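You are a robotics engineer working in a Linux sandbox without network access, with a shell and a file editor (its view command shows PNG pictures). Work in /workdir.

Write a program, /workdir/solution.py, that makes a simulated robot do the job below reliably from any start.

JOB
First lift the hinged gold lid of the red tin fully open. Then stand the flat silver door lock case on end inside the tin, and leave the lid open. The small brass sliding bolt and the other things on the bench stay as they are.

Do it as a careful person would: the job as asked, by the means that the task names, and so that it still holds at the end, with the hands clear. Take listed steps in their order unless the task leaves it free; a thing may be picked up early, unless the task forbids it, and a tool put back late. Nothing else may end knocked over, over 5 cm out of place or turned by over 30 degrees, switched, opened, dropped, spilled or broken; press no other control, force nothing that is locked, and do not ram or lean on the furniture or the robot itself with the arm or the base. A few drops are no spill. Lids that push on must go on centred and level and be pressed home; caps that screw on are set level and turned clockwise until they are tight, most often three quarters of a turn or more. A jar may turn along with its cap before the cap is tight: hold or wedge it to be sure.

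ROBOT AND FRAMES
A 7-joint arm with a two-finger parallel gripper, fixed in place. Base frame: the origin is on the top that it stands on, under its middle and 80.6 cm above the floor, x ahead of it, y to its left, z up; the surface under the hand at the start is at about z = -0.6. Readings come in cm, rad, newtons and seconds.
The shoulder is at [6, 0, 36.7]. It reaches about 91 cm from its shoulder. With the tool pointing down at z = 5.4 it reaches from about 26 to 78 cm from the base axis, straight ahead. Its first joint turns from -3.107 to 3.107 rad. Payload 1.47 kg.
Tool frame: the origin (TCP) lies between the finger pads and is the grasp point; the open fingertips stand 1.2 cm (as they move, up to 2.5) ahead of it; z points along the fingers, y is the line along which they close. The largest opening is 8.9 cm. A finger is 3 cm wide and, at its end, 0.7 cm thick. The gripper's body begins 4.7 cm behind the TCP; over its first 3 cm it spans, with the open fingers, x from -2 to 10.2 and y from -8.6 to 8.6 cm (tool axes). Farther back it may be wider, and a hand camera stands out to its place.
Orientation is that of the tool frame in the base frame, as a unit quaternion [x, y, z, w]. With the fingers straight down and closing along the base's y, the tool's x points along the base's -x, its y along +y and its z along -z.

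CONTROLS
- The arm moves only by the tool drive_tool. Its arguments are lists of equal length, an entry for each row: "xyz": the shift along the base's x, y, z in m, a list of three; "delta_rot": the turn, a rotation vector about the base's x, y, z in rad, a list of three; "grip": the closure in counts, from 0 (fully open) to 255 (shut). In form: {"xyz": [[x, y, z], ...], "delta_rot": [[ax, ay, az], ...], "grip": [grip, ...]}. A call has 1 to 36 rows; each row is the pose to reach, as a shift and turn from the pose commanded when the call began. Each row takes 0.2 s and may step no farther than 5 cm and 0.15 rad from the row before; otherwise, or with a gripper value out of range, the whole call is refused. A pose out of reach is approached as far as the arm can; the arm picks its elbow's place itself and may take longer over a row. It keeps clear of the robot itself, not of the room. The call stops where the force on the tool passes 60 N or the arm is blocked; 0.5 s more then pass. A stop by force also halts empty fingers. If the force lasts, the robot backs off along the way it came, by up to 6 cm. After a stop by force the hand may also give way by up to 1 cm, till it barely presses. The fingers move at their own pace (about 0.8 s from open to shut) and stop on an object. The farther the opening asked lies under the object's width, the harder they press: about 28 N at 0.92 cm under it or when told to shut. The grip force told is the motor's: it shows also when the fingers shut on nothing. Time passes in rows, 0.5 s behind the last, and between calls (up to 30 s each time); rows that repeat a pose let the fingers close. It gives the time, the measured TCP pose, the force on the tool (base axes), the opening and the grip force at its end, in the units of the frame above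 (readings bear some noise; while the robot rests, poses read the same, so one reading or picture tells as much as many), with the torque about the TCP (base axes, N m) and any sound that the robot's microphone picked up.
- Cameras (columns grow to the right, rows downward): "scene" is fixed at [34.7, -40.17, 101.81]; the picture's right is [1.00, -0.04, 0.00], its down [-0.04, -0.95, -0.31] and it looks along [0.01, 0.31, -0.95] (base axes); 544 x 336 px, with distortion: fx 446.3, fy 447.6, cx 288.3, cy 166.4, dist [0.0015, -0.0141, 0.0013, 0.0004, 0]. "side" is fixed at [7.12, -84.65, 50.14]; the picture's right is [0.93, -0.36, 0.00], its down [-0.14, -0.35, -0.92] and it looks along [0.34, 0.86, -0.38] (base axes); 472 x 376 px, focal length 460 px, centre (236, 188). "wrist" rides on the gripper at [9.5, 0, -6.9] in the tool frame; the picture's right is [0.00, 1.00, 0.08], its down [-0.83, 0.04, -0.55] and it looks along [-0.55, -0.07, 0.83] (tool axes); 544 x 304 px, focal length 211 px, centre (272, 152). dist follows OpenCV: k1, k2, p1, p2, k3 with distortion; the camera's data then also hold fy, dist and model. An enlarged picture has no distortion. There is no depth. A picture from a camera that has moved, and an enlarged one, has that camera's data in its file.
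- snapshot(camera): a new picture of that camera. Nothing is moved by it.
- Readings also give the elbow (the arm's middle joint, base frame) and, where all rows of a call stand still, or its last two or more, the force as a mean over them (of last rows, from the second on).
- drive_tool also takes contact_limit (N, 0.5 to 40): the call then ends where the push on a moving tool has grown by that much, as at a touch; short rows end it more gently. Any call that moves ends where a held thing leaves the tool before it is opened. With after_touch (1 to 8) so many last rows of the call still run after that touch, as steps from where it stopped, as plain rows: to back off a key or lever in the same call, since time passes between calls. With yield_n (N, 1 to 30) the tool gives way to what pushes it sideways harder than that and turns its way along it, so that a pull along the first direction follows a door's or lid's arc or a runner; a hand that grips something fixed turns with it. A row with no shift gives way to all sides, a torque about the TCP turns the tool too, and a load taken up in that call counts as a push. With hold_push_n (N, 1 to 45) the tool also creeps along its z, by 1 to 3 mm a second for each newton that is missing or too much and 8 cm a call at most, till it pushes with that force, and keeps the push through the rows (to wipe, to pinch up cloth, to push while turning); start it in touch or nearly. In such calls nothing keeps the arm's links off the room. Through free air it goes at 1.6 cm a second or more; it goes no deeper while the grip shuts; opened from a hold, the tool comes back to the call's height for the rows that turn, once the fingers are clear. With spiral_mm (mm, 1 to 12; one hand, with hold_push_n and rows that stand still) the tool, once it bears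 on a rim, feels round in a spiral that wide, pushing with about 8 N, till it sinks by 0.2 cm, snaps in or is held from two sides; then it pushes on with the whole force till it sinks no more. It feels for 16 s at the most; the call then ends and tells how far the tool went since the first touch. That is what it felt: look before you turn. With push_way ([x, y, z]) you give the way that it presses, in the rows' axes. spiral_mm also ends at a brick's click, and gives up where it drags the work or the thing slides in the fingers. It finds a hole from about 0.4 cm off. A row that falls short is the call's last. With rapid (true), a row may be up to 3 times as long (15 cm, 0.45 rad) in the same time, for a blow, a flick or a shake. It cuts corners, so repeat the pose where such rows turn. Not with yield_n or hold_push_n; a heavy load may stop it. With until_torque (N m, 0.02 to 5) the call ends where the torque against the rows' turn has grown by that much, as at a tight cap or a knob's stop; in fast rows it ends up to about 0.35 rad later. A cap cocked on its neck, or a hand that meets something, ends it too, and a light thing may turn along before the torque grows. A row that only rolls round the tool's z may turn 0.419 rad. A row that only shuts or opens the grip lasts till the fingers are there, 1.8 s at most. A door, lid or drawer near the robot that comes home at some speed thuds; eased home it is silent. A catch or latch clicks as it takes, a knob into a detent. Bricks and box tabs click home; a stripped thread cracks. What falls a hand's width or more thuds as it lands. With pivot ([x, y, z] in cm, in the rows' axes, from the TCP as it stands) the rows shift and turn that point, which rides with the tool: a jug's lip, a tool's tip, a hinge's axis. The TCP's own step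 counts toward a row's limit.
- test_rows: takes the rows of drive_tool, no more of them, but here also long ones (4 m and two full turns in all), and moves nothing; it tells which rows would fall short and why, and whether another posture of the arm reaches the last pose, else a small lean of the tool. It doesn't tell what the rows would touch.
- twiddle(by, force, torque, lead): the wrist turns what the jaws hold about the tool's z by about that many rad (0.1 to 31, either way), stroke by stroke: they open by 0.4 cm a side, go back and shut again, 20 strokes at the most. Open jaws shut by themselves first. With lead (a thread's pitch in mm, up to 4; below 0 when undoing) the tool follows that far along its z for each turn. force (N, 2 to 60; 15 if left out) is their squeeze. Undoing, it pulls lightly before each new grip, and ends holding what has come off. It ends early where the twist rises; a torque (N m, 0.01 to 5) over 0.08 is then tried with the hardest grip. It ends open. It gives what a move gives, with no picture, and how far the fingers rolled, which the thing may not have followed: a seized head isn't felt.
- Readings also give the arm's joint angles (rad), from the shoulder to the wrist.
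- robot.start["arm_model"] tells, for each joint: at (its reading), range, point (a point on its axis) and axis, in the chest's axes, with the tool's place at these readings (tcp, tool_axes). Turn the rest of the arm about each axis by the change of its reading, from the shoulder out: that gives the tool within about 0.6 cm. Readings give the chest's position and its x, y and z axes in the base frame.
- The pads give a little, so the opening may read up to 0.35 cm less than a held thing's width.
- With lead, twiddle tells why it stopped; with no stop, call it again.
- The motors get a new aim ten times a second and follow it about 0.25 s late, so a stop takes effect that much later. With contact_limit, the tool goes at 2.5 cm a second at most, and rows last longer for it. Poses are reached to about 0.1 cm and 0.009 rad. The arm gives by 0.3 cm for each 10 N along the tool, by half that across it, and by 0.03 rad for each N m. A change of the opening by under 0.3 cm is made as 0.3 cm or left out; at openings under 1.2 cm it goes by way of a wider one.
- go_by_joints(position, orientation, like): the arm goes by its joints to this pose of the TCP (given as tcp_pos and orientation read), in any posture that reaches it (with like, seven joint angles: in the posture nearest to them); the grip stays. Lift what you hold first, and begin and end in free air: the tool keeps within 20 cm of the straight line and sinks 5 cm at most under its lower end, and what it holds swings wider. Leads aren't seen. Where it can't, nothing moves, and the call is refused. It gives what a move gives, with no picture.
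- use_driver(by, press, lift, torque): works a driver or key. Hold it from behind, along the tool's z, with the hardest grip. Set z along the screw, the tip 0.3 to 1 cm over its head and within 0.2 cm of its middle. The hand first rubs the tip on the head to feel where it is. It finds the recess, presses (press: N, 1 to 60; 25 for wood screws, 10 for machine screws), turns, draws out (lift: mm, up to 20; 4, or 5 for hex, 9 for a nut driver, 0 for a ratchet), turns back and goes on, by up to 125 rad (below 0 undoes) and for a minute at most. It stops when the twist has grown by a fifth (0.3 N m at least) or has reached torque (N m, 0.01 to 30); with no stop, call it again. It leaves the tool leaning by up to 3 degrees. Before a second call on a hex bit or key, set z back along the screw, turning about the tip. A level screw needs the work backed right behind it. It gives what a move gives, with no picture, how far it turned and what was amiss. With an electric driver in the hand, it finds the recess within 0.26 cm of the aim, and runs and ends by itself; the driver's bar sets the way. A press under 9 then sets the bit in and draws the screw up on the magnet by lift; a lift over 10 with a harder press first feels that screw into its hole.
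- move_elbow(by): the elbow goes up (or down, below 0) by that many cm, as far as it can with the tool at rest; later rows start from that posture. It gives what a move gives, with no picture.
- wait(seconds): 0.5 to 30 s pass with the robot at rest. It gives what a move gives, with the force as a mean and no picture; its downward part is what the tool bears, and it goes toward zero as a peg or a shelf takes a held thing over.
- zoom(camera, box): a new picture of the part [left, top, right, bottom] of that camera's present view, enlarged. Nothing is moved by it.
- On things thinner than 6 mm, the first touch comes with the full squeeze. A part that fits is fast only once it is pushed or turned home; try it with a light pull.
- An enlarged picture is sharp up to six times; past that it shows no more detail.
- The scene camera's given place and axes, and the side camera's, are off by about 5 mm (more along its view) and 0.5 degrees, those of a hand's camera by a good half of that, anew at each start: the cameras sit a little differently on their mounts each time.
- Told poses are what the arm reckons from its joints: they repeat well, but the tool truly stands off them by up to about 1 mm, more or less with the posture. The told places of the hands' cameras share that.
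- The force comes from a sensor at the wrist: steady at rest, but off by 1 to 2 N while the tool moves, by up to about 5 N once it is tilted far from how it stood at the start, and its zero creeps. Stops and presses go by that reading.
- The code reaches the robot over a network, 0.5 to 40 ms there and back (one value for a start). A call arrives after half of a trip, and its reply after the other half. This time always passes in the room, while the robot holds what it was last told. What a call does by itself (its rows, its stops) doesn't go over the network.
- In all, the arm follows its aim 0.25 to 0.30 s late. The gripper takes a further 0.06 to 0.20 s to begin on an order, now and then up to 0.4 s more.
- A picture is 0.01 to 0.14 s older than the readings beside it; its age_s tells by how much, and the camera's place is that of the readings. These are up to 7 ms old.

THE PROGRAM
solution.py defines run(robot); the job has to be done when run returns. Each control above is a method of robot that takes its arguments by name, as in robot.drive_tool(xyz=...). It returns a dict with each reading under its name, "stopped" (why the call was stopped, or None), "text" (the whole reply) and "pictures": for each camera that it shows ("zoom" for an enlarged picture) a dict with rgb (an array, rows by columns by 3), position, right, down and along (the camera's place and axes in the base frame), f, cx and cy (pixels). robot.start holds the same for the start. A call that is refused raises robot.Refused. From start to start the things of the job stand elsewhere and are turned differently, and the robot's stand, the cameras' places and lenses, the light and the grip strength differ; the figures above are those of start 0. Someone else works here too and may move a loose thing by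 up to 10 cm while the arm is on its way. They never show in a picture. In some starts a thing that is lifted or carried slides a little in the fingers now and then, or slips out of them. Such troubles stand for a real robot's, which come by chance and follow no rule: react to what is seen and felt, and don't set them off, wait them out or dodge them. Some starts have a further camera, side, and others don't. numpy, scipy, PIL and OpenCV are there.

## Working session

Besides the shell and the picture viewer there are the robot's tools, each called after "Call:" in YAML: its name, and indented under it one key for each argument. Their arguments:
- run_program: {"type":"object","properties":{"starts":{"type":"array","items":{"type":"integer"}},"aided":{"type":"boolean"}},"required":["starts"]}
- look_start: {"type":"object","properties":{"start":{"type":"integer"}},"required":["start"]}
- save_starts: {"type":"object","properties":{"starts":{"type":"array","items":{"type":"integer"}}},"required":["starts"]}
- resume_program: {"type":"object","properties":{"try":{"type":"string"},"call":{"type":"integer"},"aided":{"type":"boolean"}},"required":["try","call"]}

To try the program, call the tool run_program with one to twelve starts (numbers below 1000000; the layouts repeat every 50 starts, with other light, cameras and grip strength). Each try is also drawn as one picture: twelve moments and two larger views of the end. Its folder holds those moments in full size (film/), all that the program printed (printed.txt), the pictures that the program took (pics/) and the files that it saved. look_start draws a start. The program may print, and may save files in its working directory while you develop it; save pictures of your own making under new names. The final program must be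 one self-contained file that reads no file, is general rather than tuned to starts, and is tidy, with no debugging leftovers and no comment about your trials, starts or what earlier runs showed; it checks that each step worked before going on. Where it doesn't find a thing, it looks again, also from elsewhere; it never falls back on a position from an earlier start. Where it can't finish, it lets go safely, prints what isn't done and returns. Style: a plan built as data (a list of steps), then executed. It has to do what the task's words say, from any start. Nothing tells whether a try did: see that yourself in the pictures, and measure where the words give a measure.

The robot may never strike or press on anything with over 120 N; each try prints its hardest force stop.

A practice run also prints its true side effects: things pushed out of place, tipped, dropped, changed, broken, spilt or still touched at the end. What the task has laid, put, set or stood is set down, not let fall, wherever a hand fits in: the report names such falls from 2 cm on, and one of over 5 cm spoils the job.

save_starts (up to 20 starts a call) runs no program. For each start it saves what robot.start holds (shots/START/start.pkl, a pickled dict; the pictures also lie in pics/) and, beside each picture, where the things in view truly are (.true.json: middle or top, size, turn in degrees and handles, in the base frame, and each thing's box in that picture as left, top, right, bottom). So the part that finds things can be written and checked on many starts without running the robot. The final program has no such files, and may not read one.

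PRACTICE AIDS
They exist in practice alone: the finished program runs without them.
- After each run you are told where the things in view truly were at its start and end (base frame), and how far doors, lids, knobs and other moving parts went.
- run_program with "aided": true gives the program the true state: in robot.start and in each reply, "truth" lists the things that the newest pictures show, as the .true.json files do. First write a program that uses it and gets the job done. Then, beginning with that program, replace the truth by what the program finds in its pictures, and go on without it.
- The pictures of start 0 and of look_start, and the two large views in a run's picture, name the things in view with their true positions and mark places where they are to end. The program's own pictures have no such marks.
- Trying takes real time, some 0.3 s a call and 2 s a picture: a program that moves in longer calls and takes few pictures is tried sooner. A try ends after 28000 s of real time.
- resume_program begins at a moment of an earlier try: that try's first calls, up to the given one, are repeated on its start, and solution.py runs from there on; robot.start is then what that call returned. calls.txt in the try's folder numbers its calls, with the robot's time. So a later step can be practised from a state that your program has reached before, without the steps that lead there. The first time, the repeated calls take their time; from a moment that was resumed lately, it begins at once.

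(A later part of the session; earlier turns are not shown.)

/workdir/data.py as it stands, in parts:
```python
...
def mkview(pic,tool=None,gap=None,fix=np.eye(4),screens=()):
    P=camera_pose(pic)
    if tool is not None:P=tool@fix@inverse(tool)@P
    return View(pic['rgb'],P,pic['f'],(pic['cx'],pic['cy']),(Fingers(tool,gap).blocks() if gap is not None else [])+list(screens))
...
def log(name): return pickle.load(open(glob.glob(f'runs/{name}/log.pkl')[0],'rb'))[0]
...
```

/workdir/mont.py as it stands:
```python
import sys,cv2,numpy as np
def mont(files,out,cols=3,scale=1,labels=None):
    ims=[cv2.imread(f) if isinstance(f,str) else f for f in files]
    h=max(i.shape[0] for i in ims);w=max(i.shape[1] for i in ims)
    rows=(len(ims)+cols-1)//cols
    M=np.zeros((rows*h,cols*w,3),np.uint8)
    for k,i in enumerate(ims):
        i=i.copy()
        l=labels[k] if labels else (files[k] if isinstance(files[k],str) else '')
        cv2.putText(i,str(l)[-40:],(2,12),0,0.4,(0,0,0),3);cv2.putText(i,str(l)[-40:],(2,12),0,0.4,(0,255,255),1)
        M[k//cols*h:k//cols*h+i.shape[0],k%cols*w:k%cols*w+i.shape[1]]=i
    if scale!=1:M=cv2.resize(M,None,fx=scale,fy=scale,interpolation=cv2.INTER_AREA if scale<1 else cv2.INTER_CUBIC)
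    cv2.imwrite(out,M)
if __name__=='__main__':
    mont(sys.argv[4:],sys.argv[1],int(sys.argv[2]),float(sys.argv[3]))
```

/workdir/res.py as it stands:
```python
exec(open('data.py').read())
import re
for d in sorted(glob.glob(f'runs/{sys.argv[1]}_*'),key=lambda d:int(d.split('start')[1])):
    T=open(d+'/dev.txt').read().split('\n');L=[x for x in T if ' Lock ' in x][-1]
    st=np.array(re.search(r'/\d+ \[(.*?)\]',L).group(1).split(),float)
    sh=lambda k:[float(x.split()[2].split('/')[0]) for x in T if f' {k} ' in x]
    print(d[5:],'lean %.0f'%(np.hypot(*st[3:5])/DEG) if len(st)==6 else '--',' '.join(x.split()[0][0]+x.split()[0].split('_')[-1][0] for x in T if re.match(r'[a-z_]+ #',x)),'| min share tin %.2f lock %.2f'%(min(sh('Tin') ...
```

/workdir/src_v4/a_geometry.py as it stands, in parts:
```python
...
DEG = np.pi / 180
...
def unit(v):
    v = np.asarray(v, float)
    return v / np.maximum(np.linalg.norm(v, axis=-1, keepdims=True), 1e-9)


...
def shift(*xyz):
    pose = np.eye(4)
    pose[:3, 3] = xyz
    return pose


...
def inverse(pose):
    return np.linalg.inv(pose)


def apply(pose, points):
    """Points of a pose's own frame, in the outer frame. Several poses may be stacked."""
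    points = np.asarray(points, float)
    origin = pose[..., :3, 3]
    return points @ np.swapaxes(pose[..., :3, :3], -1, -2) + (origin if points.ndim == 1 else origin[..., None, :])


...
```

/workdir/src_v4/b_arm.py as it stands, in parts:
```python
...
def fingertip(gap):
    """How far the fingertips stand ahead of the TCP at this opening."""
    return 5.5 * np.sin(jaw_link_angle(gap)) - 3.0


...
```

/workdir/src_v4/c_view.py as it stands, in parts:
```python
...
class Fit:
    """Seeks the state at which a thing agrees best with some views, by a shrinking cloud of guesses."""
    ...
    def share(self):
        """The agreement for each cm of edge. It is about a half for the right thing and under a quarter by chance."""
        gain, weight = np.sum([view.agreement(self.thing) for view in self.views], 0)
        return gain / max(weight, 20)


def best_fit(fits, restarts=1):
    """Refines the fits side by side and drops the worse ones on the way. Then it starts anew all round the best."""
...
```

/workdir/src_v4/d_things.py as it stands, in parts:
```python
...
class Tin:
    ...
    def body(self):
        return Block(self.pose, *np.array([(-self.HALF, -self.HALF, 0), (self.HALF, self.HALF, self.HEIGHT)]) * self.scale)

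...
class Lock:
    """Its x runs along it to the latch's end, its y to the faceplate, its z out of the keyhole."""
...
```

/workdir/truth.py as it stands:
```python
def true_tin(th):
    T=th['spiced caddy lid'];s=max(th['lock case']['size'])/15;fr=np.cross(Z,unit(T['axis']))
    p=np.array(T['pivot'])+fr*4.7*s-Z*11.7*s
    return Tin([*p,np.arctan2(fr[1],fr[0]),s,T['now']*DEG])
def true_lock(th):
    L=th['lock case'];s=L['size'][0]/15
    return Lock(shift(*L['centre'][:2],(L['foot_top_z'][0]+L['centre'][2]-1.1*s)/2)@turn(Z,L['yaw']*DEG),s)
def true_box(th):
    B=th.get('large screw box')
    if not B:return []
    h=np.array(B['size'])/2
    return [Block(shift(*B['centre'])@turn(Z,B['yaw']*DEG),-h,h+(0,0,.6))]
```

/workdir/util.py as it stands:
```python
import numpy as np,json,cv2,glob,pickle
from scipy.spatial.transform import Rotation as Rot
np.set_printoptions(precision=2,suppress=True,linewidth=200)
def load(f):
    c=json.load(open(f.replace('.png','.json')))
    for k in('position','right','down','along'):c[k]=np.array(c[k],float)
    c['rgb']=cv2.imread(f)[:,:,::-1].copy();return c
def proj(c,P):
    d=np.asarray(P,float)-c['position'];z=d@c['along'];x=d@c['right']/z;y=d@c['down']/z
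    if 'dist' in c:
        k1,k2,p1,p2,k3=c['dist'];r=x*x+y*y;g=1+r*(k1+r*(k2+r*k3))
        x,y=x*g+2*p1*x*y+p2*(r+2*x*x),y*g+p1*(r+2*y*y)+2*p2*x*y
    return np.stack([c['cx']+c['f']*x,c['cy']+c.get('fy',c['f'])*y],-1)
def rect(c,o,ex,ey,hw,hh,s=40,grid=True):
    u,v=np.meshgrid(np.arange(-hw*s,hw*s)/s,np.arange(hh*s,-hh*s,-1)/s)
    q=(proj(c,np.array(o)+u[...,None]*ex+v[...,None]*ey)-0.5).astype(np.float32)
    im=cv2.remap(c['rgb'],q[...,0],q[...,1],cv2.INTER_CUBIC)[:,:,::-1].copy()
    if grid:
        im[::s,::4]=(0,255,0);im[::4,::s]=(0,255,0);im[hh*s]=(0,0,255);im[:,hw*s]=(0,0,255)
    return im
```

Call:
run_program:
  starts: [31,32,33,35,36,37]
  aided: true

```text
start 31: the program ran to its end; ended at 275 s after 193 calls; force stops 0; side effects: none; picture: runs/026_start31/film.png
truly, at the start (base frame, cm): spiced caddy lid middle [62.2, 3.4, 11.2], turned to 5.8 degrees (shut 0.0, open 105.0); lock case middle [76.0, 39.3, 0.1], turned 29.0 degrees; caliper jaw middle [50.5, 13.6, -0.2], slid to -0.0 (shut 0.0, open 11.0); spiced tea caddy middle [62.2, 3.4, 4.7], turned -1.0 degrees; top leg of the rule middle [31.5, 13.4, 0.2], turned to 0.0 degrees (shut 0.0, open 180.0); third leg of the rule middle [31.5, 13.4, -0.1], turned to 0.0 degrees (shut 0.0, open 180.0); digital caliper middle [56.4, 11.7, -0.4], turned -6.0 degrees; second leg of the rule middle [31.5, 13.4, -0.5], turned to 0.0 degrees (shut 0.0, open 180.0); sliding clamp middle [55.4, 21.2, 0.0], turned -6.0 degrees; folding rule middle [31.5, 13.4, -0.8], turned -6.0 degrees; blue clamp jaw middle [54.0, 22.4, 0.0], slid to -3.32 (shut -3.3, open 10.4); red clamp jaw middle [31.0, 23.3, 0.0], slid to -3.32 (shut -3.3, open 10.4); pencil gauge middle [46.4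, 30.4, 1.2], turned -6.0 degrees
truly, at the end (base frame, cm): spiced caddy lid middle [62.1, 10.7, 15.0], turned to 104.8 degrees (shut 0.0, open 105.0); lock case middle [60.5, 4.8, 6.8], turned -3.0 degrees; inside of the spiced caddy top [62.0, 4.6, -0.8], turned -1.0 degrees; lock latch middle [63.4, 4.9, 4.3], slid to -0.0 (shut 0.0, open 1.1); spiced tea caddy middle [62.0, 4.6, 4.7], turned -1.0 degrees; digital caliper middle [56.4, 11.7, -0.4], turned -6.0 degrees; caliper jaw middle [50.5, 13.6, -0.2], slid to -0.0 (shut 0.0, open 11.0); blue clamp jaw middle [54.0, 22.4, 0.0], slid to -3.32 (shut -3.3, open 10.4); sliding clamp middle [55.4, 21.2, 0.0], turned -6.0 degrees; bolt knob middle [66.1, 25.9, 0.4], slid to -0.0 (shut 0.0, open 3.2); barrel bolt middle [66.6, 25.7, 0.0], turned -18.0 degrees; gauge fence middle [49.5, 30.1, 1.2], slid to 0.0 (shut 0.0, open 8.4); top leg of the rule middle [31.5, 13.4, 0.2], turned to 0.0 degrees (shut 0.0, open 180.0); third leg of the rule middle [31.5, 13.4, -0.1], turned to 0.0 degrees (shut 0.0, open 180.0); second leg of the rule middle [31.5, 13.4, -0.5], turned to 0.0 degrees (shut 0.0, open 180.0); pencil gauge middle [46.4, 30.4, 1.2], turned -6.0 degrees
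truly, parts that move: spiced caddy lid turns from 0 (shut) to 105 (open) degrees: 5.8 at the start, 5.7 to 105 on the way, 104.8 at the end; caliper jaw slides from 0 (shut) to 110 (open) mm: -0 at the start, -0 to -0 on the way, -0 at the end; top leg of the rule turns from 0 (shut) to 180 (open) degrees: 0 at the start, 0 to 0 on the way, 0 at the end; third leg of the rule turns from 0 (shut) to 180 (open) degrees: 0 at the start, 0 to 0 on the way, 0 at the end; second leg of the rule turns from 0 (shut) to 180 (open) degrees: 0 at the start, 0 to 0 on the way, 0 at the end; blue clamp jaw slides from -33 (shut) to 104 (open) mm: -33.2 at the start, -33.2 to -33.2 on the way, -33.2 at the end; red clamp jaw slides from -33 (shut) to 104 (open) mm: -33.2 at the start, -33.2 to -33.2 on the way, -33.2 at the end; bolt knob slides from 0 (shut) to 32 (open) mm: -0 at the start, -0 to -0 on the way, -0 at the end
Done: the lid is open and the lock case stands in the tin.

start 32: the program ran to its end; ended at 227 s after 152 calls; force stops 0; side effects: none; picture: runs/026_start32/film.png
truly, at the start (base frame, cm): spiced caddy lid middle [18.2, -48.6, 10.9], turned to -0.0 degrees (shut 0.0, open 105.0); lock case middle [49.7, -45.7, 0.3], turned -48.0 degrees; gauge fence middle [36.8, -21.3, 1.3], slid to 0.0 (shut 0.0, open 8.2); pencil gauge middle [36.3, -18.3, 1.2], turned -79.0 degrees; grinding disc middle [59.9, -32.5, 8.1], turned -64.0 degrees; blue clamp jaw middle [28.0, -27.8, 0.2], slid to -3.56 (shut -3.6, open 11.2); sliding clamp middle [27.1, -29.6, 0.2], turned -84.0 degrees; strap hinge middle [44.1, -13.5, -0.6], turned -55.0 degrees; strap hinge leaf middle [48.0, -18.9, -0.6], turned to -0.0 degrees (shut 0.0, open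 175.0); masking film roll middle [60.8, -8.5, 6.7], turned -101.0 degrees; steel butt hinge leaf middle [45.0, -8.2, -0.6], turned to -0.0 degrees (shut 0.0, open 175.0); bolt knob middle [38.4, -38.4, 0.6], slid to -0.0 (shut 0.0, open 3.2); bevel tongue middle [31.2, -0.8, 1.0], turned to 0.0 degrees (shut 0.0, open 90.0); barrel bolt middle [38.5, -39.0, 0.2], turned -80.0 degrees; caliper jaw middle [18.6, -26.4, -0.1], slid to -0.0 (shut 0.0, open 11.0); steel butt hinge middle [46.1, -4.7, -0.6], turned -108.0 degrees
truly, at the end (base frame, cm): spiced caddy lid middle [14.2, -53.6, 15.1], turned to 103.1 degrees (shut 0.0, open 105.0); lock case middle [18.2, -49.2, 6.2], turned 142.0 degrees; inside of the spiced caddy top [17.9, -49.0, -0.6], turned 142.0 degrees; lock latch middle [15.4, -47.3, 4.4], slid to 0.02 (shut 0.0, open 1.1); spiced tea caddy middle [17.9, -49.0, 4.8], turned 142.0 degrees; bolt knob middle [38.4, -38.4, 0.6], slid to -0.0 (shut 0.0, open 3.2); digital caliper middle [18.0, -32.6, -0.3], turned -84.0 degrees; barrel bolt middle [38.5, -39.0, 0.2], turned -80.0 degrees; blue clamp jaw middle [28.0, -27.8, 0.2], slid to -3.56 (shut -3.6, open 11.2); caliper jaw middle [18.6, -26.4, -0.1], slid to -0.0 (shut 0.0, open 11.0); sliding clamp middle [27.1, -29.6, 0.2], turned -84.0 degrees; door spindle middle [46.2, -50.7, -0.4], turned -35.0 degrees; door spindle middle [45.4, -55.6, -0.4], turned -15.0 degrees; gauge fence middle [36.8, -21.3, 1.3], slid to 0.0 (shut 0.0, open 8.2); pencil gauge middle [36.3, -18.3, 1.2], turned -79.0 degrees; grinding disc middle [59.9, -32.5, 8.1], turned -64.0 degrees
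truly, parts that move: spiced caddy lid turns from 0 (shut) to 105 (open) degrees: -0 at the start, -0 to 105 on the way, 103.1 at the end; gauge fence slides from 0 (shut) to 82 (open) mm: 0 at the start, 0 to 0 on the way, 0 at the end; blue clamp jaw slides from -36 (shut) to 112 (open) mm: -35.6 at the start, -35.6 to -35.6 on the way, -35.6 at the end; strap hinge leaf turns from 0 (shut) to 175 (open) degrees: -0 at the start, -0 to -0 on the way, -0 at the end; steel butt hinge leaf turns from 0 (shut) to 175 (open) degrees: -0 at the start, -0 to -0 on the way, -0 at the end; bolt knob slides from 0 (shut) to 32 (open) mm: -0 at the start, -0 to -0 on the way, -0 at the end; bevel tongue turns from 0 (shut) to 90 (open) degrees: 0 at the start, 0 to 0 on the way, 0 at the end; caliper jaw slides from 0 (shut) to 110 (open) mm: -0 at the start, -0 to -0 on the way, -0 at the end
Done: the lid is open and the lock case stands in the tin.

start 33: the program ran to its end; ended at 231 s after 152 calls; force stops 0; side effects: none; picture: runs/026_start33/film.png
truly, at the start (base frame, cm): spiced caddy lid middle [10.2, -48.5, 12.0], turned to 11.9 degrees (shut 0.0, open 105.0); lock case middle [42.3, -47.8, 0.7], turned -65.0 degrees; spiced tea caddy middle [10.1, -48.5, 5.1], turned -49.0 degrees; digital caliper middle [12.5, -29.4, 0.2], turned -86.0 degrees; caliper jaw middle [13.4, -23.2, 0.4], slid to -0.0 (shut 0.0, open 11.0); blue clamp jaw middle [24.0, -26.8, 0.6], slid to -3.4 (shut -3.4, open 10.7); sliding clamp middle [22.9, -28.3, 0.6], turned -94.0 degrees
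truly, at the end (base frame, cm): spiced caddy lid middle [14.8, -44.5, 15.2], turned to 103.1 degrees (shut 0.0, open 105.0); lock case middle [9.4, -47.2, 7.2], turned -51.0 degrees; inside of the spiced caddy top [10.4, -48.3, -0.1], turned -49.0 degrees; lock latch middle [11.4, -49.3, 4.7], slid to -0.0 (shut 0.0, open 1.0); spiced tea caddy middle [10.4, -48.3, 5.1], turned -49.0 degrees; digital caliper middle [12.5, -29.4, 0.2], turned -86.0 degrees; caliper jaw middle [13.4, -23.2, 0.4], slid to -0.0 (shut 0.0, open 11.0); bolt knob middle [33.8, -39.6, 0.9], slid to -0.0 (shut 0.0, open 2.9); blue clamp jaw middle [24.0, -26.8, 0.6], slid to -3.4 (shut -3.4, open 10.7); barrel bolt middle [33.4, -40.0, 0.5], turned -138.0 degrees; sliding clamp middle [22.9, -28.3, 0.6], turned -94.0 degrees; door spindle middle [38.1, -51.7, 0.1], turned -57.0 degrees; door spindle middle [36.9, -58.0, 0.1], turned -16.0 degrees
truly, parts that move: spiced caddy lid turns from 0 (shut) to 105 (open) degrees: 11.9 at the start, 11.7 to 105 on the way, 103.1 at the end; caliper jaw slides from 0 (shut) to 110 (open) mm: -0 at the start, -0 to -0 on the way, -0 at the end; blue clamp jaw slides from -34 (shut) to 107 (open) mm: -34 at the start, -34 to -34 on the way, -34 at the end; bolt knob slides from 0 (shut) to 29 (open) mm: -0 at the start, -0 to -0 on the way, -0 at the end; gauge fence slides from 0 (shut) to 76 (open) mm: 0 at the start, 0 to 0 on the way, 0 at the end; strap hinge leaf turns from 0 (shut) to 175 (open) degrees: -0 at the start, -0 to -0 on the way, -0 at the end; steel butt hinge leaf turns from 0 (shut) to 175 (open) degrees: -0 at the start, -0 to -0 on the way, -0 at the end; bevel tongue turns from 0 (shut) to 90 (open) degrees: 0 at the start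, 0 to 0 on the way, 0 at the end
Done: the lid is open and the lock case stands in the tin.

start 35: the program ran to its end; ended at 249 s after 160 calls; force stops 0; side effects: none; picture: runs/026_start35/film.png
truly, at the start (base frame, cm): spiced caddy lid middle [35.7, 9.6, 12.6], turned to 15.1 degrees (shut 0.0, open 105.0); lock case middle [24.9, 49.9, 0.6], turned 43.0 degrees; inside of the spiced caddy top [35.7, 9.7, -0.3], turned 154.0 degrees; grinding disc middle [11.6, 60.7, 8.5], turned 38.0 degrees; bolt knob middle [10.9, 39.9, 0.7], slid to -0.0 (shut 0.0, open 2.8); large screw box middle [13.6, 60.7, 3.9], turned 16.0 degrees; barrel bolt middle [11.2, 40.4, 0.4], turned 55.0 degrees; gauge fence middle [0.7, 34.6, 1.5], slid to 0.0 (shut 0.0, open 7.5)
truly, at the end (base frame, cm): spiced caddy lid middle [33.0, 4.1, 15.6], turned to 104.3 degrees (shut 0.0, open 105.0); lock case middle [35.9, 9.5, 6.5], turned 152.0 degrees; inside of the spiced caddy top [35.6, 9.6, -0.3], turned 154.0 degrees; spiced tea caddy middle [35.6, 9.6, 5.2], turned 154.0 degrees; lock latch middle [32.9, 10.8, 4.7], slid to 0.21 (shut 0.0, open 1.1); door spindle middle [35.1, 46.2, -0.1], turned 72.0 degrees; door spindle middle [29.6, 46.4, -0.1], turned 48.0 degrees; digital caliper middle [11.8, 18.2, 0.0], turned 6.0 degrees; blue clamp jaw middle [9.7, 29.0, 0.6], slid to -3.61 (shut -3.6, open 11.4)
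truly, parts that move: spiced caddy lid turns from 0 (shut) to 105 (open) degrees: 15.1 at the start, 14.4 to 105 on the way, 104.3 at the end; bolt knob slides from 0 (shut) to 28 (open) mm: -0 at the start, -0 to -0 on the way, -0 at the end; gauge fence slides from 0 (shut) to 75 (open) mm: 0 at the start, 0 to 0 on the way, 0 at the end; caliper jaw slides from 0 (shut) to 110 (open) mm: -0 at the start, -0 to -0 on the way, -0 at the end; blue clamp jaw slides from -36 (shut) to 114 (open) mm: -36.1 at the start, -36.1 to -36.1 on the way, -36.1 at the end; lock latch slides from 0 (shut) to 11 (open) mm: -0 at the start, -0 to 2.1 on the way, 2.1 at the end; strap hinge leaf turns from 0 (shut) to 175 (open) degrees: -0 at the start, -0 to -0 on the way, -0 at the end
Done: the lid is open and the lock case stands in the tin.

start 36: the program ran to its end; ended at 267 s after 185 calls; force stops 0; side effects: none; picture: runs/026_start36/film.png
truly, at the start (base frame, cm): spiced caddy lid middle [34.1, -51.5, 10.7], turned to -0.0 degrees (shut 0.0, open 105.0); lock case middle [52.0, -42.1, 0.3], turned -34.0 degrees; inside of the spiced caddy top [34.1, -51.6, -0.6], turned -167.0 degrees; grinding disc middle [59.8, -28.1, 7.8], turned -64.0 degrees; gauge fence middle [35.4, -17.9, 1.4], slid to 0.0 (shut 0.0, open 8.5); bolt knob middle [39.7, -31.5, 0.4], slid to -0.0 (shut 0.0, open 2.9); pencil gauge middle [35.1, -14.7, 1.3], turned -84.0 degrees; barrel bolt middle [40.2, -31.7, 0.1], turned -28.0 degrees; blue clamp jaw middle [30.1, -25.2, 0.1], slid to -3.34 (shut -3.3, open 10.5); strap hinge leaf middle [44.6, -18.4, -0.6], turned to -0.0 degrees (shut 0.0, open 175.0); sliding clamp middle [29.3, -26.9, 0.1], turned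 -82.0 degrees; large screw box middle [59.5, -30.1, 3.4], turned -86.0 degrees; masking film roll middle [54.5, -4.0, 6.8], turned -102.0 degrees; strap hinge middle [43.8, -11.3, -0.6], turned -83.0 degrees; steel butt hinge leaf middle [41.4, -3.0, -0.6], turned to -0.0 degrees (shut 0.0, open 175.0); spiced tea caddy middle [34.1, -51.6, 4.8], turned -167.0 degrees
truly, at the end (base frame, cm): spiced caddy lid middle [35.7, -57.5, 14.9], turned to 104.9 degrees (shut 0.0, open 105.0); lock case middle [34.9, -52.0, 6.0], turned -168.0 degrees; inside of the spiced caddy top [34.4, -51.6, -0.6], turned -168.0 degrees; spiced tea caddy middle [34.4, -51.6, 4.8], turned -168.0 degrees; lock latch middle [31.7, -52.9, 4.3], slid to 0.15 (shut 0.0, open 1.1); door spindle middle [46.7, -46.7, -0.4], turned -29.0 degrees; door spindle middle [46.6, -51.8, -0.4], turned -15.0 degrees; bolt knob middle [39.7, -31.5, 0.4], slid to -0.0 (shut 0.0, open 2.9); barrel bolt middle [40.2, -31.7, 0.1], turned -28.0 degrees; blue clamp jaw middle [30.1, -25.2, 0.1], slid to -3.34 (shut -3.3, open 10.5); grinding disc middle [59.8, -28.1, 7.8], turned -64.0 degrees; digital caliper middle [17.6, -33.3, -0.3], turned -71.0 degrees; large screw box middle [59.5, -30.1, 3.4], turned -86.0 degrees; sliding clamp middle [29.3, -26.9, 0.1], turned -82.0 degrees; caliper jaw middle [16.8, -27.1, -0.1], slid to -0.0 (shut 0.0, open 11.0); gauge fence middle [35.4, -17.9, 1.4], slid to 0.0 (shut 0.0, open 8.5)
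truly, parts that move: spiced caddy lid turns from 0 (shut) to 105 (open) degrees: -0 at the start, -0 to 105 on the way, 104.9 at the end; gauge fence slides from 0 (shut) to 85 (open) mm: 0 at the start, 0 to 0 on the way, 0 at the end; bolt knob slides from 0 (shut) to 29 (open) mm: -0 at the start, -0 to -0 on the way, -0 at the end; blue clamp jaw slides from -33 (shut) to 105 (open) mm: -33.4 at the start, -33.4 to -33.4 on the way, -33.4 at the end; strap hinge leaf turns from 0 (shut) to 175 (open) degrees: -0 at the start, -0 to -0 on the way, -0 at the end; steel butt hinge leaf turns from 0 (shut) to 175 (open) degrees: -0 at the start, -0 to -0 on the way, -0 at the end; caliper jaw slides from 0 (shut) to 110 (open) mm: -0 at the start, -0 to -0 on the way, -0 at the end; lock latch slides from 0 (shut) to 11 (open) mm: -0 at the start, -0 to 1.5 on the way, 1.5 at the end
Done: the lid is open and the lock case stands in the tin.

start 37: the program ran to its end; ended at 312 s after 207 calls; force stops 0; side effects: none; picture: runs/026_start37/film.png
truly, at the start (base frame, cm): spiced caddy lid middle [67.4, -45.4, 10.1], turned to -0.0 degrees (shut 0.0, open 105.0); lock case middle [83.3, -25.1, 0.0], turned 2.0 degrees; inside of the spiced caddy top [67.4, -45.5, -0.8], turned -167.0 degrees; pencil gauge middle [57.0, -10.8, 1.1], turned -57.0 degrees; bevel tongue middle [41.5, 2.4, 1.1], turned to 0.0 degrees (shut 0.0, open 90.0); steel butt hinge leaf middle [55.8, 1.8, -0.8], turned to -0.0 degrees (shut 0.0, open 175.0); steel butt hinge middle [53.2, 4.7, -0.8], turned -47.0 degrees; masking film roll middle [69.5, 11.5, 6.5], turned -50.0 degrees; gauge fence middle [58.6, -13.4, 1.2], slid to 0.0 (shut 0.0, open 8.2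); sliding bevel middle [41.6, 2.2, -0.1], turned -50.0 degrees; strap hinge middle [59.1, -2.3, -0.8], turned -38.0 degrees; brass butt hinge leaf middle [47.4, 7.8, -0.8], turned to -0.0 degrees (shut 0.0, open 175.0); red clamp jaw middle [37.9, -5.4, 0.0], slid to -3.34 (shut -3.3, open 10.5); brass butt hinge middle [45.2, 10.2, -0.8], turned -48.0 degrees; strap hinge leaf middle [64.6, -6.6, -0.8], turned to -0.0 degrees (shut 0.0, open 175.0); sliding clamp middle [38.2, -7.2, 0.0], turned -50.0 degrees
truly, at the end (base frame, cm): spiced caddy lid middle [68.4, -51.2, 14.0], turned to 105.0 degrees (shut 0.0, open 105.0); lock case middle [68.7, -44.8, 6.3], turned -177.0 degrees; inside of the spiced caddy top [67.4, -45.5, -0.8], turned -170.0 degrees; lock latch middle [65.9, -45.1, 3.9], slid to -0.0 (shut 0.0, open 1.0); spiced tea caddy middle [67.4, -45.5, 4.3], turned -170.0 degrees; bolt knob middle [65.4, -25.0, 0.3], slid to 0.0 (shut 0.0, open 3.0); barrel bolt middle [65.8, -25.3, -0.1], turned -44.0 degrees; door spindle middle [81.8, -30.8, -0.6], turned 11.0 degrees; door spindle middle [84.7, -36.6, -0.6], turned 34.0 degrees; digital caliper middle [47.4, -37.5, -0.5], turned -87.0 degrees; caliper jaw middle [48.4, -31.3, -0.3], slid to -0.0 (shut 0.0, open 11.0); blue clamp jaw middle [56.2, -21.6, 0.0], slid to -3.34 (shut -3.3, open 10.5); sliding clamp middle [56.7, -23.4, 0.0], turned -41.0 degrees; gauge fence middle [58.6, -13.4, 1.2], slid to 0.0 (shut 0.0, open 8.2); grinding disc middle [83.4, -7.6, 8.8], turned -25.0 degrees; pencil gauge middle [57.0, -10.8, 1.1], turned -57.0 degrees
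truly, parts that move: spiced caddy lid turns from 0 (shut) to 105 (open) degrees: -0 at the start, -0 to 105 on the way, 105 at the end; bevel tongue turns from 0 (shut) to 90 (open) degrees: 0 at the start, 0 to 0 on the way, 0 at the end; steel butt hinge leaf turns from 0 (shut) to 175 (open) degrees: -0 at the start, -0 to -0 on the way, -0 at the end; gauge fence slides from 0 (shut) to 82 (open) mm: 0 at the start, 0 to 0 on the way, 0 at the end; brass butt hinge leaf turns from 0 (shut) to 175 (open) degrees: -0 at the start, -0 to -0 on the way, -0 at the end; red clamp jaw slides from -33 (shut) to 105 (open) mm: -33.4 at the start, -33.4 to -33.4 on the way, -33.4 at the end; strap hinge leaf turns from 0 (shut) to 175 (open) degrees: -0 at the start, -0 to -0 on the way, -0 at the end; blue clamp jaw slides from -33 (shut) to 105 (open) mm: -33.4 at the start, -33.4 to -33.4 on the way, -33.4 at the end
Could not pick up the lock case: the lock case is not where it was
Done: the lid is open and the lock case stands in the tin.
```

```bash
cd /workdir && python res.py 026
```

```text
026_start31 lean 1 cc ft fl sl ft sl ft pl sl ft fl ee | min share tin 0.45 lock 0.43 carton [0.53] short ['0.0'] ref 0 349s
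026_start32 lean 14 cc ft fl sl ft pl sl ft fl ee | min share tin 0.50 lock 0.44 carton [0.54] short ['0.0'] ref 0 287s
026_start33 lean 1 cc ft fl sl ft pl sl ft fl ee | min share tin 0.50 lock 0.43 carton [0.56] short ['0.0'] ref 0 284s
026_start35 lean 15 cc ft fl sl ft pl sl ft fl ee | min share tin 0.40 lock 0.44 carton [0.58] short ['0.0'] ref 0 311s
026_start36 lean 14 cc ft fl sl ft sl ft pl sl ft fl ee | min share tin 0.28 lock 0.42 carton [0.45] short ['0.0'] ref 1 330s
026_start37 lean 1 cc ft fl sl ft sl ft pl fl pl sl ft fl ee | min share tin 0.38 lock 0.02 carton [0.53, 0.55] short ['0.0'] ref 0 383s
```

```bash
cd /workdir && for s in 32 35 36 31 33; do sed -n '/^stand_lock/,/^find_tin/p' runs/026_start$s/dev.txt | tail -9 | cut -c1-130; done; cat > seq_sol.py <<'EOF'
import pickle,numpy as np
from scipy.spatial.transform import Rotation
def run(robot):
    out=[]
    g=lambda gap:int(round(255*(1-gap/8.87)))
    def mv(d,n,gap,rot=(0,0,0),**k):
        r=robot.drive_tool(xyz=[(np.array(d)*(i+1)/n/100).tolist() for i in range(n)],delta_rot=[(np.array(rot)*(i+1)/n).tolist() for i in range(n)],grip=[g(gap)]*n,**k)
        s=robot.snapshot(camera='wrist');s.update({k:r[k] for k in('t','tcp_pos','finger_gap','orientation')});s['t']=r['contact_force'];out.append(s);return s
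    s=mv((0,0,0),1,0);w=s['finger_gap']
    R=Rotation.from_quat(s['orientation']).as_matrix();back=R[:,1]*(1,1,0);ahead=R[:,2]*(1,1,0)
    mv((0,0,0),2,w+.5)
    for i in range(2):mv(.6*(np.array((0,0,1))+.5*ahead),3,w+.5)
    for i in range(7):mv(.2*back,3,w+.5)
    mv((0,0,0),2,w+1)
    pickle.dump((robot.start,out),open('seq.pkl','wb'))
EOF
cp seq_sol.py solution.py
```

```text
stand_lock #106 191s
  c2.9 short 0.0 [-0.71 -0.08 -0.7 ]
  [20] Lock 0.46/62 [-0.24 -0.01  0.02 -0.    0.04  0.  ] err [-0.   -0.08  0.08] s-0.002
  [21] Tin 0.52/23 [ 17.91 -48.76  -0.77   0.92   0.98   1.79] err [ 0.09  0.19  0.09  0.54 -0.01 -0.2 ]
  [22] Tin 0.56/46 [ 17.86 -48.95  -0.75   0.92   0.98   1.81] err [ 0.05  0.01  0.12  0.6  -0.01  0.63]
  stop#121 drive_tool in row 15: TOUCH [19.14, -47.45, 11.94] [1.1, 0.2, -3.3] [0.03, 0.08, -0.08]
  stop#122 drive_tool in row 3: TOUCH [19.12, -47.46, 11.94] [1.1, 0.3, -3.0] [0.02, 0.11, -0.09]
  left 0.71 [ 1.1  0.3 -3. ]
find_tin #127 254s
  [22] Lock 0.50/69 [ 0.24 -0.04  0.29 -0.   -0.04  0.  ] err [-0.07 -0.01  0.03] s-0.009
  c2.4 short 0.0 [-0.74  0.02 -0.67]
  [23] Lock 0.52/69 [ 0.27 -0.04  0.26  0.   -0.05 -0.  ] err [-0.08  0.02  0.08] s-0.009
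  [24] Tin 0.50/39 [35.46  9.71 -0.4   1.14  0.99  1.82] err [-0.15  0.09  0.12  1.08 -0.03 -0.2 ]
  [25] Tin 0.56/59 [35.58  9.58 -0.38  1.13  0.99  1.82] err [-0.03 -0.03  0.14  0.54 -0.03  0.11]
  stop#129 drive_tool in row 5: TOUCH [36.46, 11.33, 13.54] [0.0, -0.1, -3.2] [0.1, -0.05, 0.0]
  stop#130 drive_tool in row 3: TOUCH [36.47, 11.31, 13.54] [-0.1, 0.0, -3.0] [0.11, -0.06, 0.01]
  left 1.43 [-0.1  0.  -3. ]
find_tin #135 280s
  refused go_by_joints it found no way there; nothing moved [-1.04  0.15 -0.09  2.4  -1.15 -0.42 -0.4 ] [-1.06 -0.02  0.01  2.36 -
  c4.2 short 0.0 [-0.72  0.01 -0.69]
  [24] Lock 0.49/66 [-0.13  0.01 -0.08  0.01  0.03  0.01] err [-0.    0.02  0.08] s-0.005
  [25] Tin 0.45/33 [ 34.18 -51.53  -0.67   1.79   0.97   1.83] err [ 0.08  0.04  0.14  0.18  0.01 -0.08]
  [26] Tin 0.56/71 [ 34.19 -51.58  -0.65   1.78   0.97   1.85] err [ 0.09 -0.01  0.16 -0.62 -0.01  0.97]
  stop#154 drive_tool in row 14: TOUCH [33.91, -50.22, 11.94] [0.7, -0.1, -2.2] [0.03, 0.06, -0.07]
  stop#155 drive_tool in row 4: TOUCH [33.9, -50.21, 11.94] [0.6, -0.1, -2.1] [0.04, 0.09, -0.08]
  left 0.76 [ 0.6 -0.1 -2.1]
find_tin #160 295s
  [25] Lock 0.49/66 [-0.16  0.03  0.26 -0.01 -0.04  0.  ] err [0.21 0.02 0.  ] s0.009
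  c4.7 short 0.0 [-0.91 -0.04 -0.41]
  [26] Lock 0.53/71 [-0.21  0.1   0.33 -0.01 -0.04 -0.  ] err [-0.05  0.3   0.09] s0.009
  [27] Tin 0.54/18 [61.84  4.69 -0.95  4.69  0.98  1.82] err [-0.17 -0.01  0.01 -0.12  0.01 -0.34]
  [28] Tin 0.58/75 [62.05  4.86 -0.83  4.69  0.98  1.84] err [0.04 0.16 0.13 0.01 0.02 0.9 ]
  stop#162 drive_tool in row 16: TOUCH [61.55, 2.91, 11.52] [0.4, 0.1, -3.4] [-0.02, 0.01, 0.02]
  stop#163 drive_tool in row 3: TOUCH [61.62, 2.9, 11.51] [0.2, 0.4, -3.0] [-0.05, 0.0, 0.0]
  left 0.63 [ 0.2  0.4 -3. ]
find_tin #168 316s
stand_lock #106 189s
  c3.1 short 0.0 [-0.71 -0.08 -0.7 ]
  [21] Lock 0.47/72 [-0.31  0.08  0.19  0.01  0.04  0.  ] err [0.23 0.21 0.04] s0.001
  [22] Tin 0.51/46 [ 10.24 -48.4   -0.37   3.85   0.96   1.8 ] err [-0.16 -0.09 -0.01 -0.17  0.07  0.16]
  [23] Tin 0.56/65 [ 10.51 -48.21  -0.34   3.85   0.96   1.81] err [ 0.12  0.1   0.01 -0.2   0.06  0.46]
  stop#121 drive_tool in row 13: TOUCH [8.96, -49.47, 12.22] [-0.6, 0.0, -2.9] [-0.01, -0.02, -0.03]
  stop#122 drive_tool in row 3: TOUCH [8.98, -49.46, 12.22] [-0.2, 0.0, -3.1] [0.0, 0.0, -0.01]
  left 0.87 [-0.2  0.  -3.1]
find_tin #127 254s
```

Call:
resume_program:
  try: "026_start32"
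  call: 122
  aided: true

```text
start 32: the program ran to its end; ended at 201 s after 24 calls; force stops 0; side effects: the hand isn't clear of lock case; picture: runs/027_start32/film.png
truly, at the start (base frame, cm): spiced caddy lid middle [18.2, -48.6, 10.9], turned to -0.0 degrees (shut 0.0, open 105.0); lock case middle [49.7, -45.7, 0.3], turned -48.0 degrees; gauge fence middle [36.8, -21.3, 1.3], slid to 0.0 (shut 0.0, open 8.2); pencil gauge middle [36.3, -18.3, 1.2], turned -79.0 degrees; grinding disc middle [59.9, -32.5, 8.1], turned -64.0 degrees; blue clamp jaw middle [28.0, -27.8, 0.2], slid to -3.56 (shut -3.6, open 11.2); sliding clamp middle [27.1, -29.6, 0.2], turned -84.0 degrees; strap hinge middle [44.1, -13.5, -0.6], turned -55.0 degrees; strap hinge leaf middle [48.0, -18.9, -0.6], turned to -0.0 degrees (shut 0.0, open 175.0); masking film roll middle [60.8, -8.5, 6.7], turned -101.0 degrees; steel butt hinge leaf middle [45.0, -8.2, -0.6], turned to -0.0 degrees (shut 0.0, open 175.0); bolt knob middle [38.4, -38.4, 0.6], slid to -0.0 (shut 0.0, open 3.2); bevel tongue middle [31.2, -0.8, 1.0], turned to 0.0 degrees (shut 0.0, open 90.0); barrel bolt middle [38.5, -39.0, 0.2], turned -80.0 degrees; caliper jaw middle [18.6, -26.4, -0.1], slid to -0.0 (shut 0.0, open 11.0); steel butt hinge middle [46.1, -4.7, -0.6], turned -108.0 degrees
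truly, at the end (base frame, cm): spiced caddy lid middle [14.2, -53.7, 15.1], turned to 103.1 degrees (shut 0.0, open 105.0); lock case middle [19.1, -49.9, 6.9], turned 142.0 degrees; spiced tea caddy middle [17.9, -49.0, 4.8], turned 142.0 degrees; digital caliper middle [18.0, -32.6, -0.3], turned -84.0 degrees; bolt knob middle [38.4, -38.4, 0.6], slid to -0.0 (shut 0.0, open 3.2); barrel bolt middle [38.5, -39.0, 0.2], turned -80.0 degrees; blue clamp jaw middle [28.0, -27.8, 0.2], slid to -3.56 (shut -3.6, open 11.2); caliper jaw middle [18.6, -26.4, -0.1], slid to -0.0 (shut 0.0, open 11.0); sliding clamp middle [27.1, -29.6, 0.2], turned -84.0 degrees; door spindle middle [46.2, -50.7, -0.4], turned -35.0 degrees; door spindle middle [45.4, -55.6, -0.4], turned -15.0 degrees; gauge fence middle [36.8, -21.3, 1.3], slid to 0.0 (shut 0.0, open 8.2); pencil gauge middle [36.3, -18.3, 1.2], turned -79.0 degrees; strap hinge leaf middle [48.0, -18.9, -0.6], turned to -0.0 degrees (shut 0.0, open 175.0); large screw box middle [59.6, -34.6, 3.5], turned -86.0 degrees; top leg of the rule middle [14.3, -7.9, 0.4], turned to 0.0 degrees (shut 0.0, open 180.0)
truly, parts that move: spiced caddy lid turns from 0 (shut) to 105 (open) degrees: -0 at the start, -0 to 105 on the way, 103.1 at the end; gauge fence slides from 0 (shut) to 82 (open) mm: 0 at the start, 0 to 0 on the way, 0 at the end; blue clamp jaw slides from -36 (shut) to 112 (open) mm: -35.6 at the start, -35.6 to -35.6 on the way, -35.6 at the end; strap hinge leaf turns from 0 (shut) to 175 (open) degrees: -0 at the start, -0 to -0 on the way, -0 at the end; steel butt hinge leaf turns from 0 (shut) to 175 (open) degrees: -0 at the start, -0 to -0 on the way, -0 at the end; bolt knob slides from 0 (shut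) to 32 (open) mm: -0 at the start, -0 to -0 on the way, -0 at the end; bevel tongue turns from 0 (shut) to 90 (open) degrees: 0 at the start, 0 to 0 on the way, 0 at the end; caliper jaw slides from 0 (shut) to 110 (open) mm: -0 at the start, -0 to -0 on the way, -0 at the end
```

Call:
resume_program:
  try: "026_start35"
  call: 130
  aided: true

```text
start 35: the program ran to its end; ended at 224 s after 24 calls; force stops 0; side effects: the hand isn't clear of lock case; picture: runs/028_start35/film.png
truly, at the start (base frame, cm): spiced caddy lid middle [35.7, 9.6, 12.6], turned to 15.1 degrees (shut 0.0, open 105.0); lock case middle [24.9, 49.9, 0.6], turned 43.0 degrees; inside of the spiced caddy top [35.7, 9.7, -0.3], turned 154.0 degrees; grinding disc middle [11.6, 60.7, 8.5], turned 38.0 degrees; bolt knob middle [10.9, 39.9, 0.7], slid to -0.0 (shut 0.0, open 2.8); large screw box middle [13.6, 60.7, 3.9], turned 16.0 degrees; barrel bolt middle [11.2, 40.4, 0.4], turned 55.0 degrees; gauge fence middle [0.7, 34.6, 1.5], slid to 0.0 (shut 0.0, open 7.5)
truly, at the end (base frame, cm): spiced caddy lid middle [32.9, 4.2, 15.6], turned to 104.3 degrees (shut 0.0, open 105.0); lock case middle [35.8, 9.2, 6.5], turned 153.0 degrees; spiced tea caddy middle [35.6, 9.7, 5.2], turned 153.0 degrees; digital caliper middle [11.8, 18.2, 0.0], turned 6.0 degrees; caliper jaw middle [5.6, 18.8, 0.3], slid to -0.0 (shut 0.0, open 11.0); blue clamp jaw middle [9.7, 29.0, 0.6], slid to -3.61 (shut -3.6, open 11.4); sliding clamp middle [11.6, 28.2, 0.6], turned 12.0 degrees; door spindle middle [35.1, 46.2, -0.1], turned 72.0 degrees; door spindle middle [29.6, 46.4, -0.1], turned 48.0 degrees; bolt knob middle [10.9, 39.9, 0.7], slid to -0.0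 (shut 0.0, open 2.8); barrel bolt middle [11.2, 40.4, 0.4], turned 55.0 degrees
truly, parts that move: spiced caddy lid turns from 0 (shut) to 105 (open) degrees: 15.1 at the start, 14.4 to 105 on the way, 104.3 at the end; bolt knob slides from 0 (shut) to 28 (open) mm: -0 at the start, -0 to -0 on the way, -0 at the end; gauge fence slides from 0 (shut) to 75 (open) mm: 0 at the start, 0 to 0 on the way, 0 at the end; caliper jaw slides from 0 (shut) to 110 (open) mm: -0 at the start, -0 to -0 on the way, -0 at the end; blue clamp jaw slides from -36 (shut) to 114 (open) mm: -36.1 at the start, -36.1 to -36.1 on the way, -36.1 at the end; lock latch slides from 0 (shut) to 11 (open) mm: -0 at the start, -0 to 1.9 on the way, 1.9 at the end; strap hinge leaf turns from 0 (shut) to 175 (open) degrees: -0 at the start, -0 to -0 on the way, -0 at the end
```

```bash
cd /workdir && cat > t11.py <<'EOF'
from data import *
ims=[]
for run,src in zip(sys.argv[1::2],sys.argv[2::2]):
    st,out=pickle.load(open(glob.glob(f'runs/{run}*/seq.pkl')[0],'rb'))
    e=[e for e in log(src) if e['step']=='stand_lock'][-1];load=Lock(*e['load']);row=[]
    for i,r in enumerate(out):
        tool=shift(*r['tcp_pos']);tool[:3,:3]=Rotation.from_quat(r['orientation']).as_matrix()
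        th=dict(e['th']);th.update({t['name']:t for t in r['truth']});tin=true_tin(th)
        if i==0:
            lock=Lock(tool@load.pose,load.scale);foot=apply(lock.pose,np.array([7.5,2.5,1.1])*lock.scale)
            F=np.array([tool[:3,2]*(1,1,0),tool[:3,1]*(1,1,0),Z]);F=unit(F);o=tin.pose[:3,3].copy()
        v=mkview(r['pictures']['wrist'],tool,r['finger_gap'],e['offset'],[tin.body()])
        b=partial(moved_lock,lock=lock,pivot=shift(*foot-lock.pose[:3,3])@lock.pose)
        f=best_fit(Fit(b,(0,y,0,0,0,a),(.2,.2,.1,.01,.01,.04),[v]) for a in np.arange(0,.4,.05) for y in(0,2))
        print(i,F@r['t'],'lock',F@(th['lock case']['centre']-o),'tin',(F@(tin.pose[:3,3]-o))[:2],'%.2f'%f.share(),'lean %.1f'%(np.arcsin(f.thing.pose[2,1])/DEG),'overlap %.2f'%(fingertip(r['finger_gap'])-apply(inverse(tool)@f.thing.pose,np.array((-5.45,-2.6,1.45))*lock.scale)[2]))
        row.append(v.rgb[160:300,120:380,::-1][::-1,::-1])
    ims+=[np.hstack(row[:6]),np.hstack(row[6:12])]
cv2.imwrite('seq.png',np.vstack(ims))
EOF
python t11.py 027 026_start32 028 026_start35
```

```text
0 [-0.7  0.9 -3.7] lock [-0.14  0.7   8.07] tin [0. 0.] 0.36 lean -6.5 overlap 1.49
1 [-0.56  1.46  0.3 ] lock [0.07 0.96 8.07] tin [0. 0.] 0.37 lean -4.9 overlap 1.28
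2 [-0.75  0.98 -0.6 ] lock [0.07 0.96 7.97] tin [0. 0.] 0.35 lean -4.8 overlap 1.00
3 [-0.68  0.68 -1.  ] lock [0.15 1.02 7.97] tin [0. 0.] 0.34 lean -4.3 overlap 0.82
4 [-0.34  0.92 -0.9 ] lock [0.19 1.16 7.97] tin [0. 0.] 0.34 lean -3.3 overlap 0.73
5 [-0.39  1.   -0.6 ] lock [0.14 1.24 7.97] tin [0. 0.] 0.36 lean -2.7 overlap 0.73
6 [-0.51  0.8  -0.9 ] lock [0.17 1.38 7.87] tin [0. 0.] 0.39 lean -1.6 overlap 0.66
7 [-0.48  0.94 -0.7 ] lock [0.17 1.38 7.87] tin [0. 0.] 0.35 lean -0.8 overlap 0.64
8 [-0.46  0.72 -0.7 ] lock [0.21 1.52 7.77] tin [0. 0.] 0.37 lean -0.2 overlap 0.45
9 [-0.73  0.76 -0.7 ] lock [0.21 1.52 7.77] tin [0. 0.] 0.35 lean 0.1 overlap 0.54
10 [-1.24 -1.56  0.7 ] lock [0.16 1.6  7.77] tin [-0.05  0.08] 0.34 lean 0.3 overlap 0.48
11 [-0.58  0.52 -0.4 ] lock [0.16 1.6  7.77] tin [0.   0.04] 0.34 lean 0.4 overlap 0.46
0 [ 0.04 -0.08 -3.  ] lock [-0.07  0.61  8.22] tin [0. 0.] 0.28 lean 2.8 overlap 0.45
1 [0.   0.67 0.8 ] lock [-0.07  0.83  8.12] tin [0. 0.] 0.38 lean -6.0 overlap 0.54
2 [0.13 0.19 0.3 ] lock [-0.07  0.83  8.12] tin [0. 0.] 0.36 lean -5.2 overlap 0.37
3 [0.27 0.39 0.3 ] lock [-0.07  0.83  8.12] tin [0. 0.] 0.36 lean -4.3 overlap 0.09
4 [0.05 0.36 0.2 ] lock [-0.02  0.97  8.02] tin [0. 0.] 0.36 lean -4.1 overlap 0.05
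5 [0.   0.22 0.4 ] lock [0.02 1.11 8.02] tin [0. 0.] 0.44 lean -2.9 overlap -0.04
6 [ 0.18 -0.56  0.6 ] lock [0.29 0.38 7.02] tin [-0.05 -0.03] 0.38 lean 12.3 overlap -1.29
7 [ 0.13 -0.47  0.5 ] lock [0.29 0.38 7.02] tin [-0.05 -0.03] 0.36 lean 12.2 overlap -1.32
8 [ 0.09 -0.39  0.4 ] lock [0.29 0.38 7.02] tin [-0.05 -0.03] 0.43 lean 11.6 overlap -1.20
9 [-0.18 -0.55  0.5 ] lock [0.29 0.38 7.02] tin [-0.05 -0.03] 0.40 lean 11.7 overlap -1.21
10 [ 0.18 -0.33  0.5 ] lock [0.29 0.38 7.02] tin [-0.05 -0.03] 0.39 lean 11.4 overlap -1.18
11 [ 0.09 -0.39  0.4 ] lock [0.29 0.38 7.02] tin [-0.05 -0.03] 0.45 lean 12.5 overlap -1.24
```

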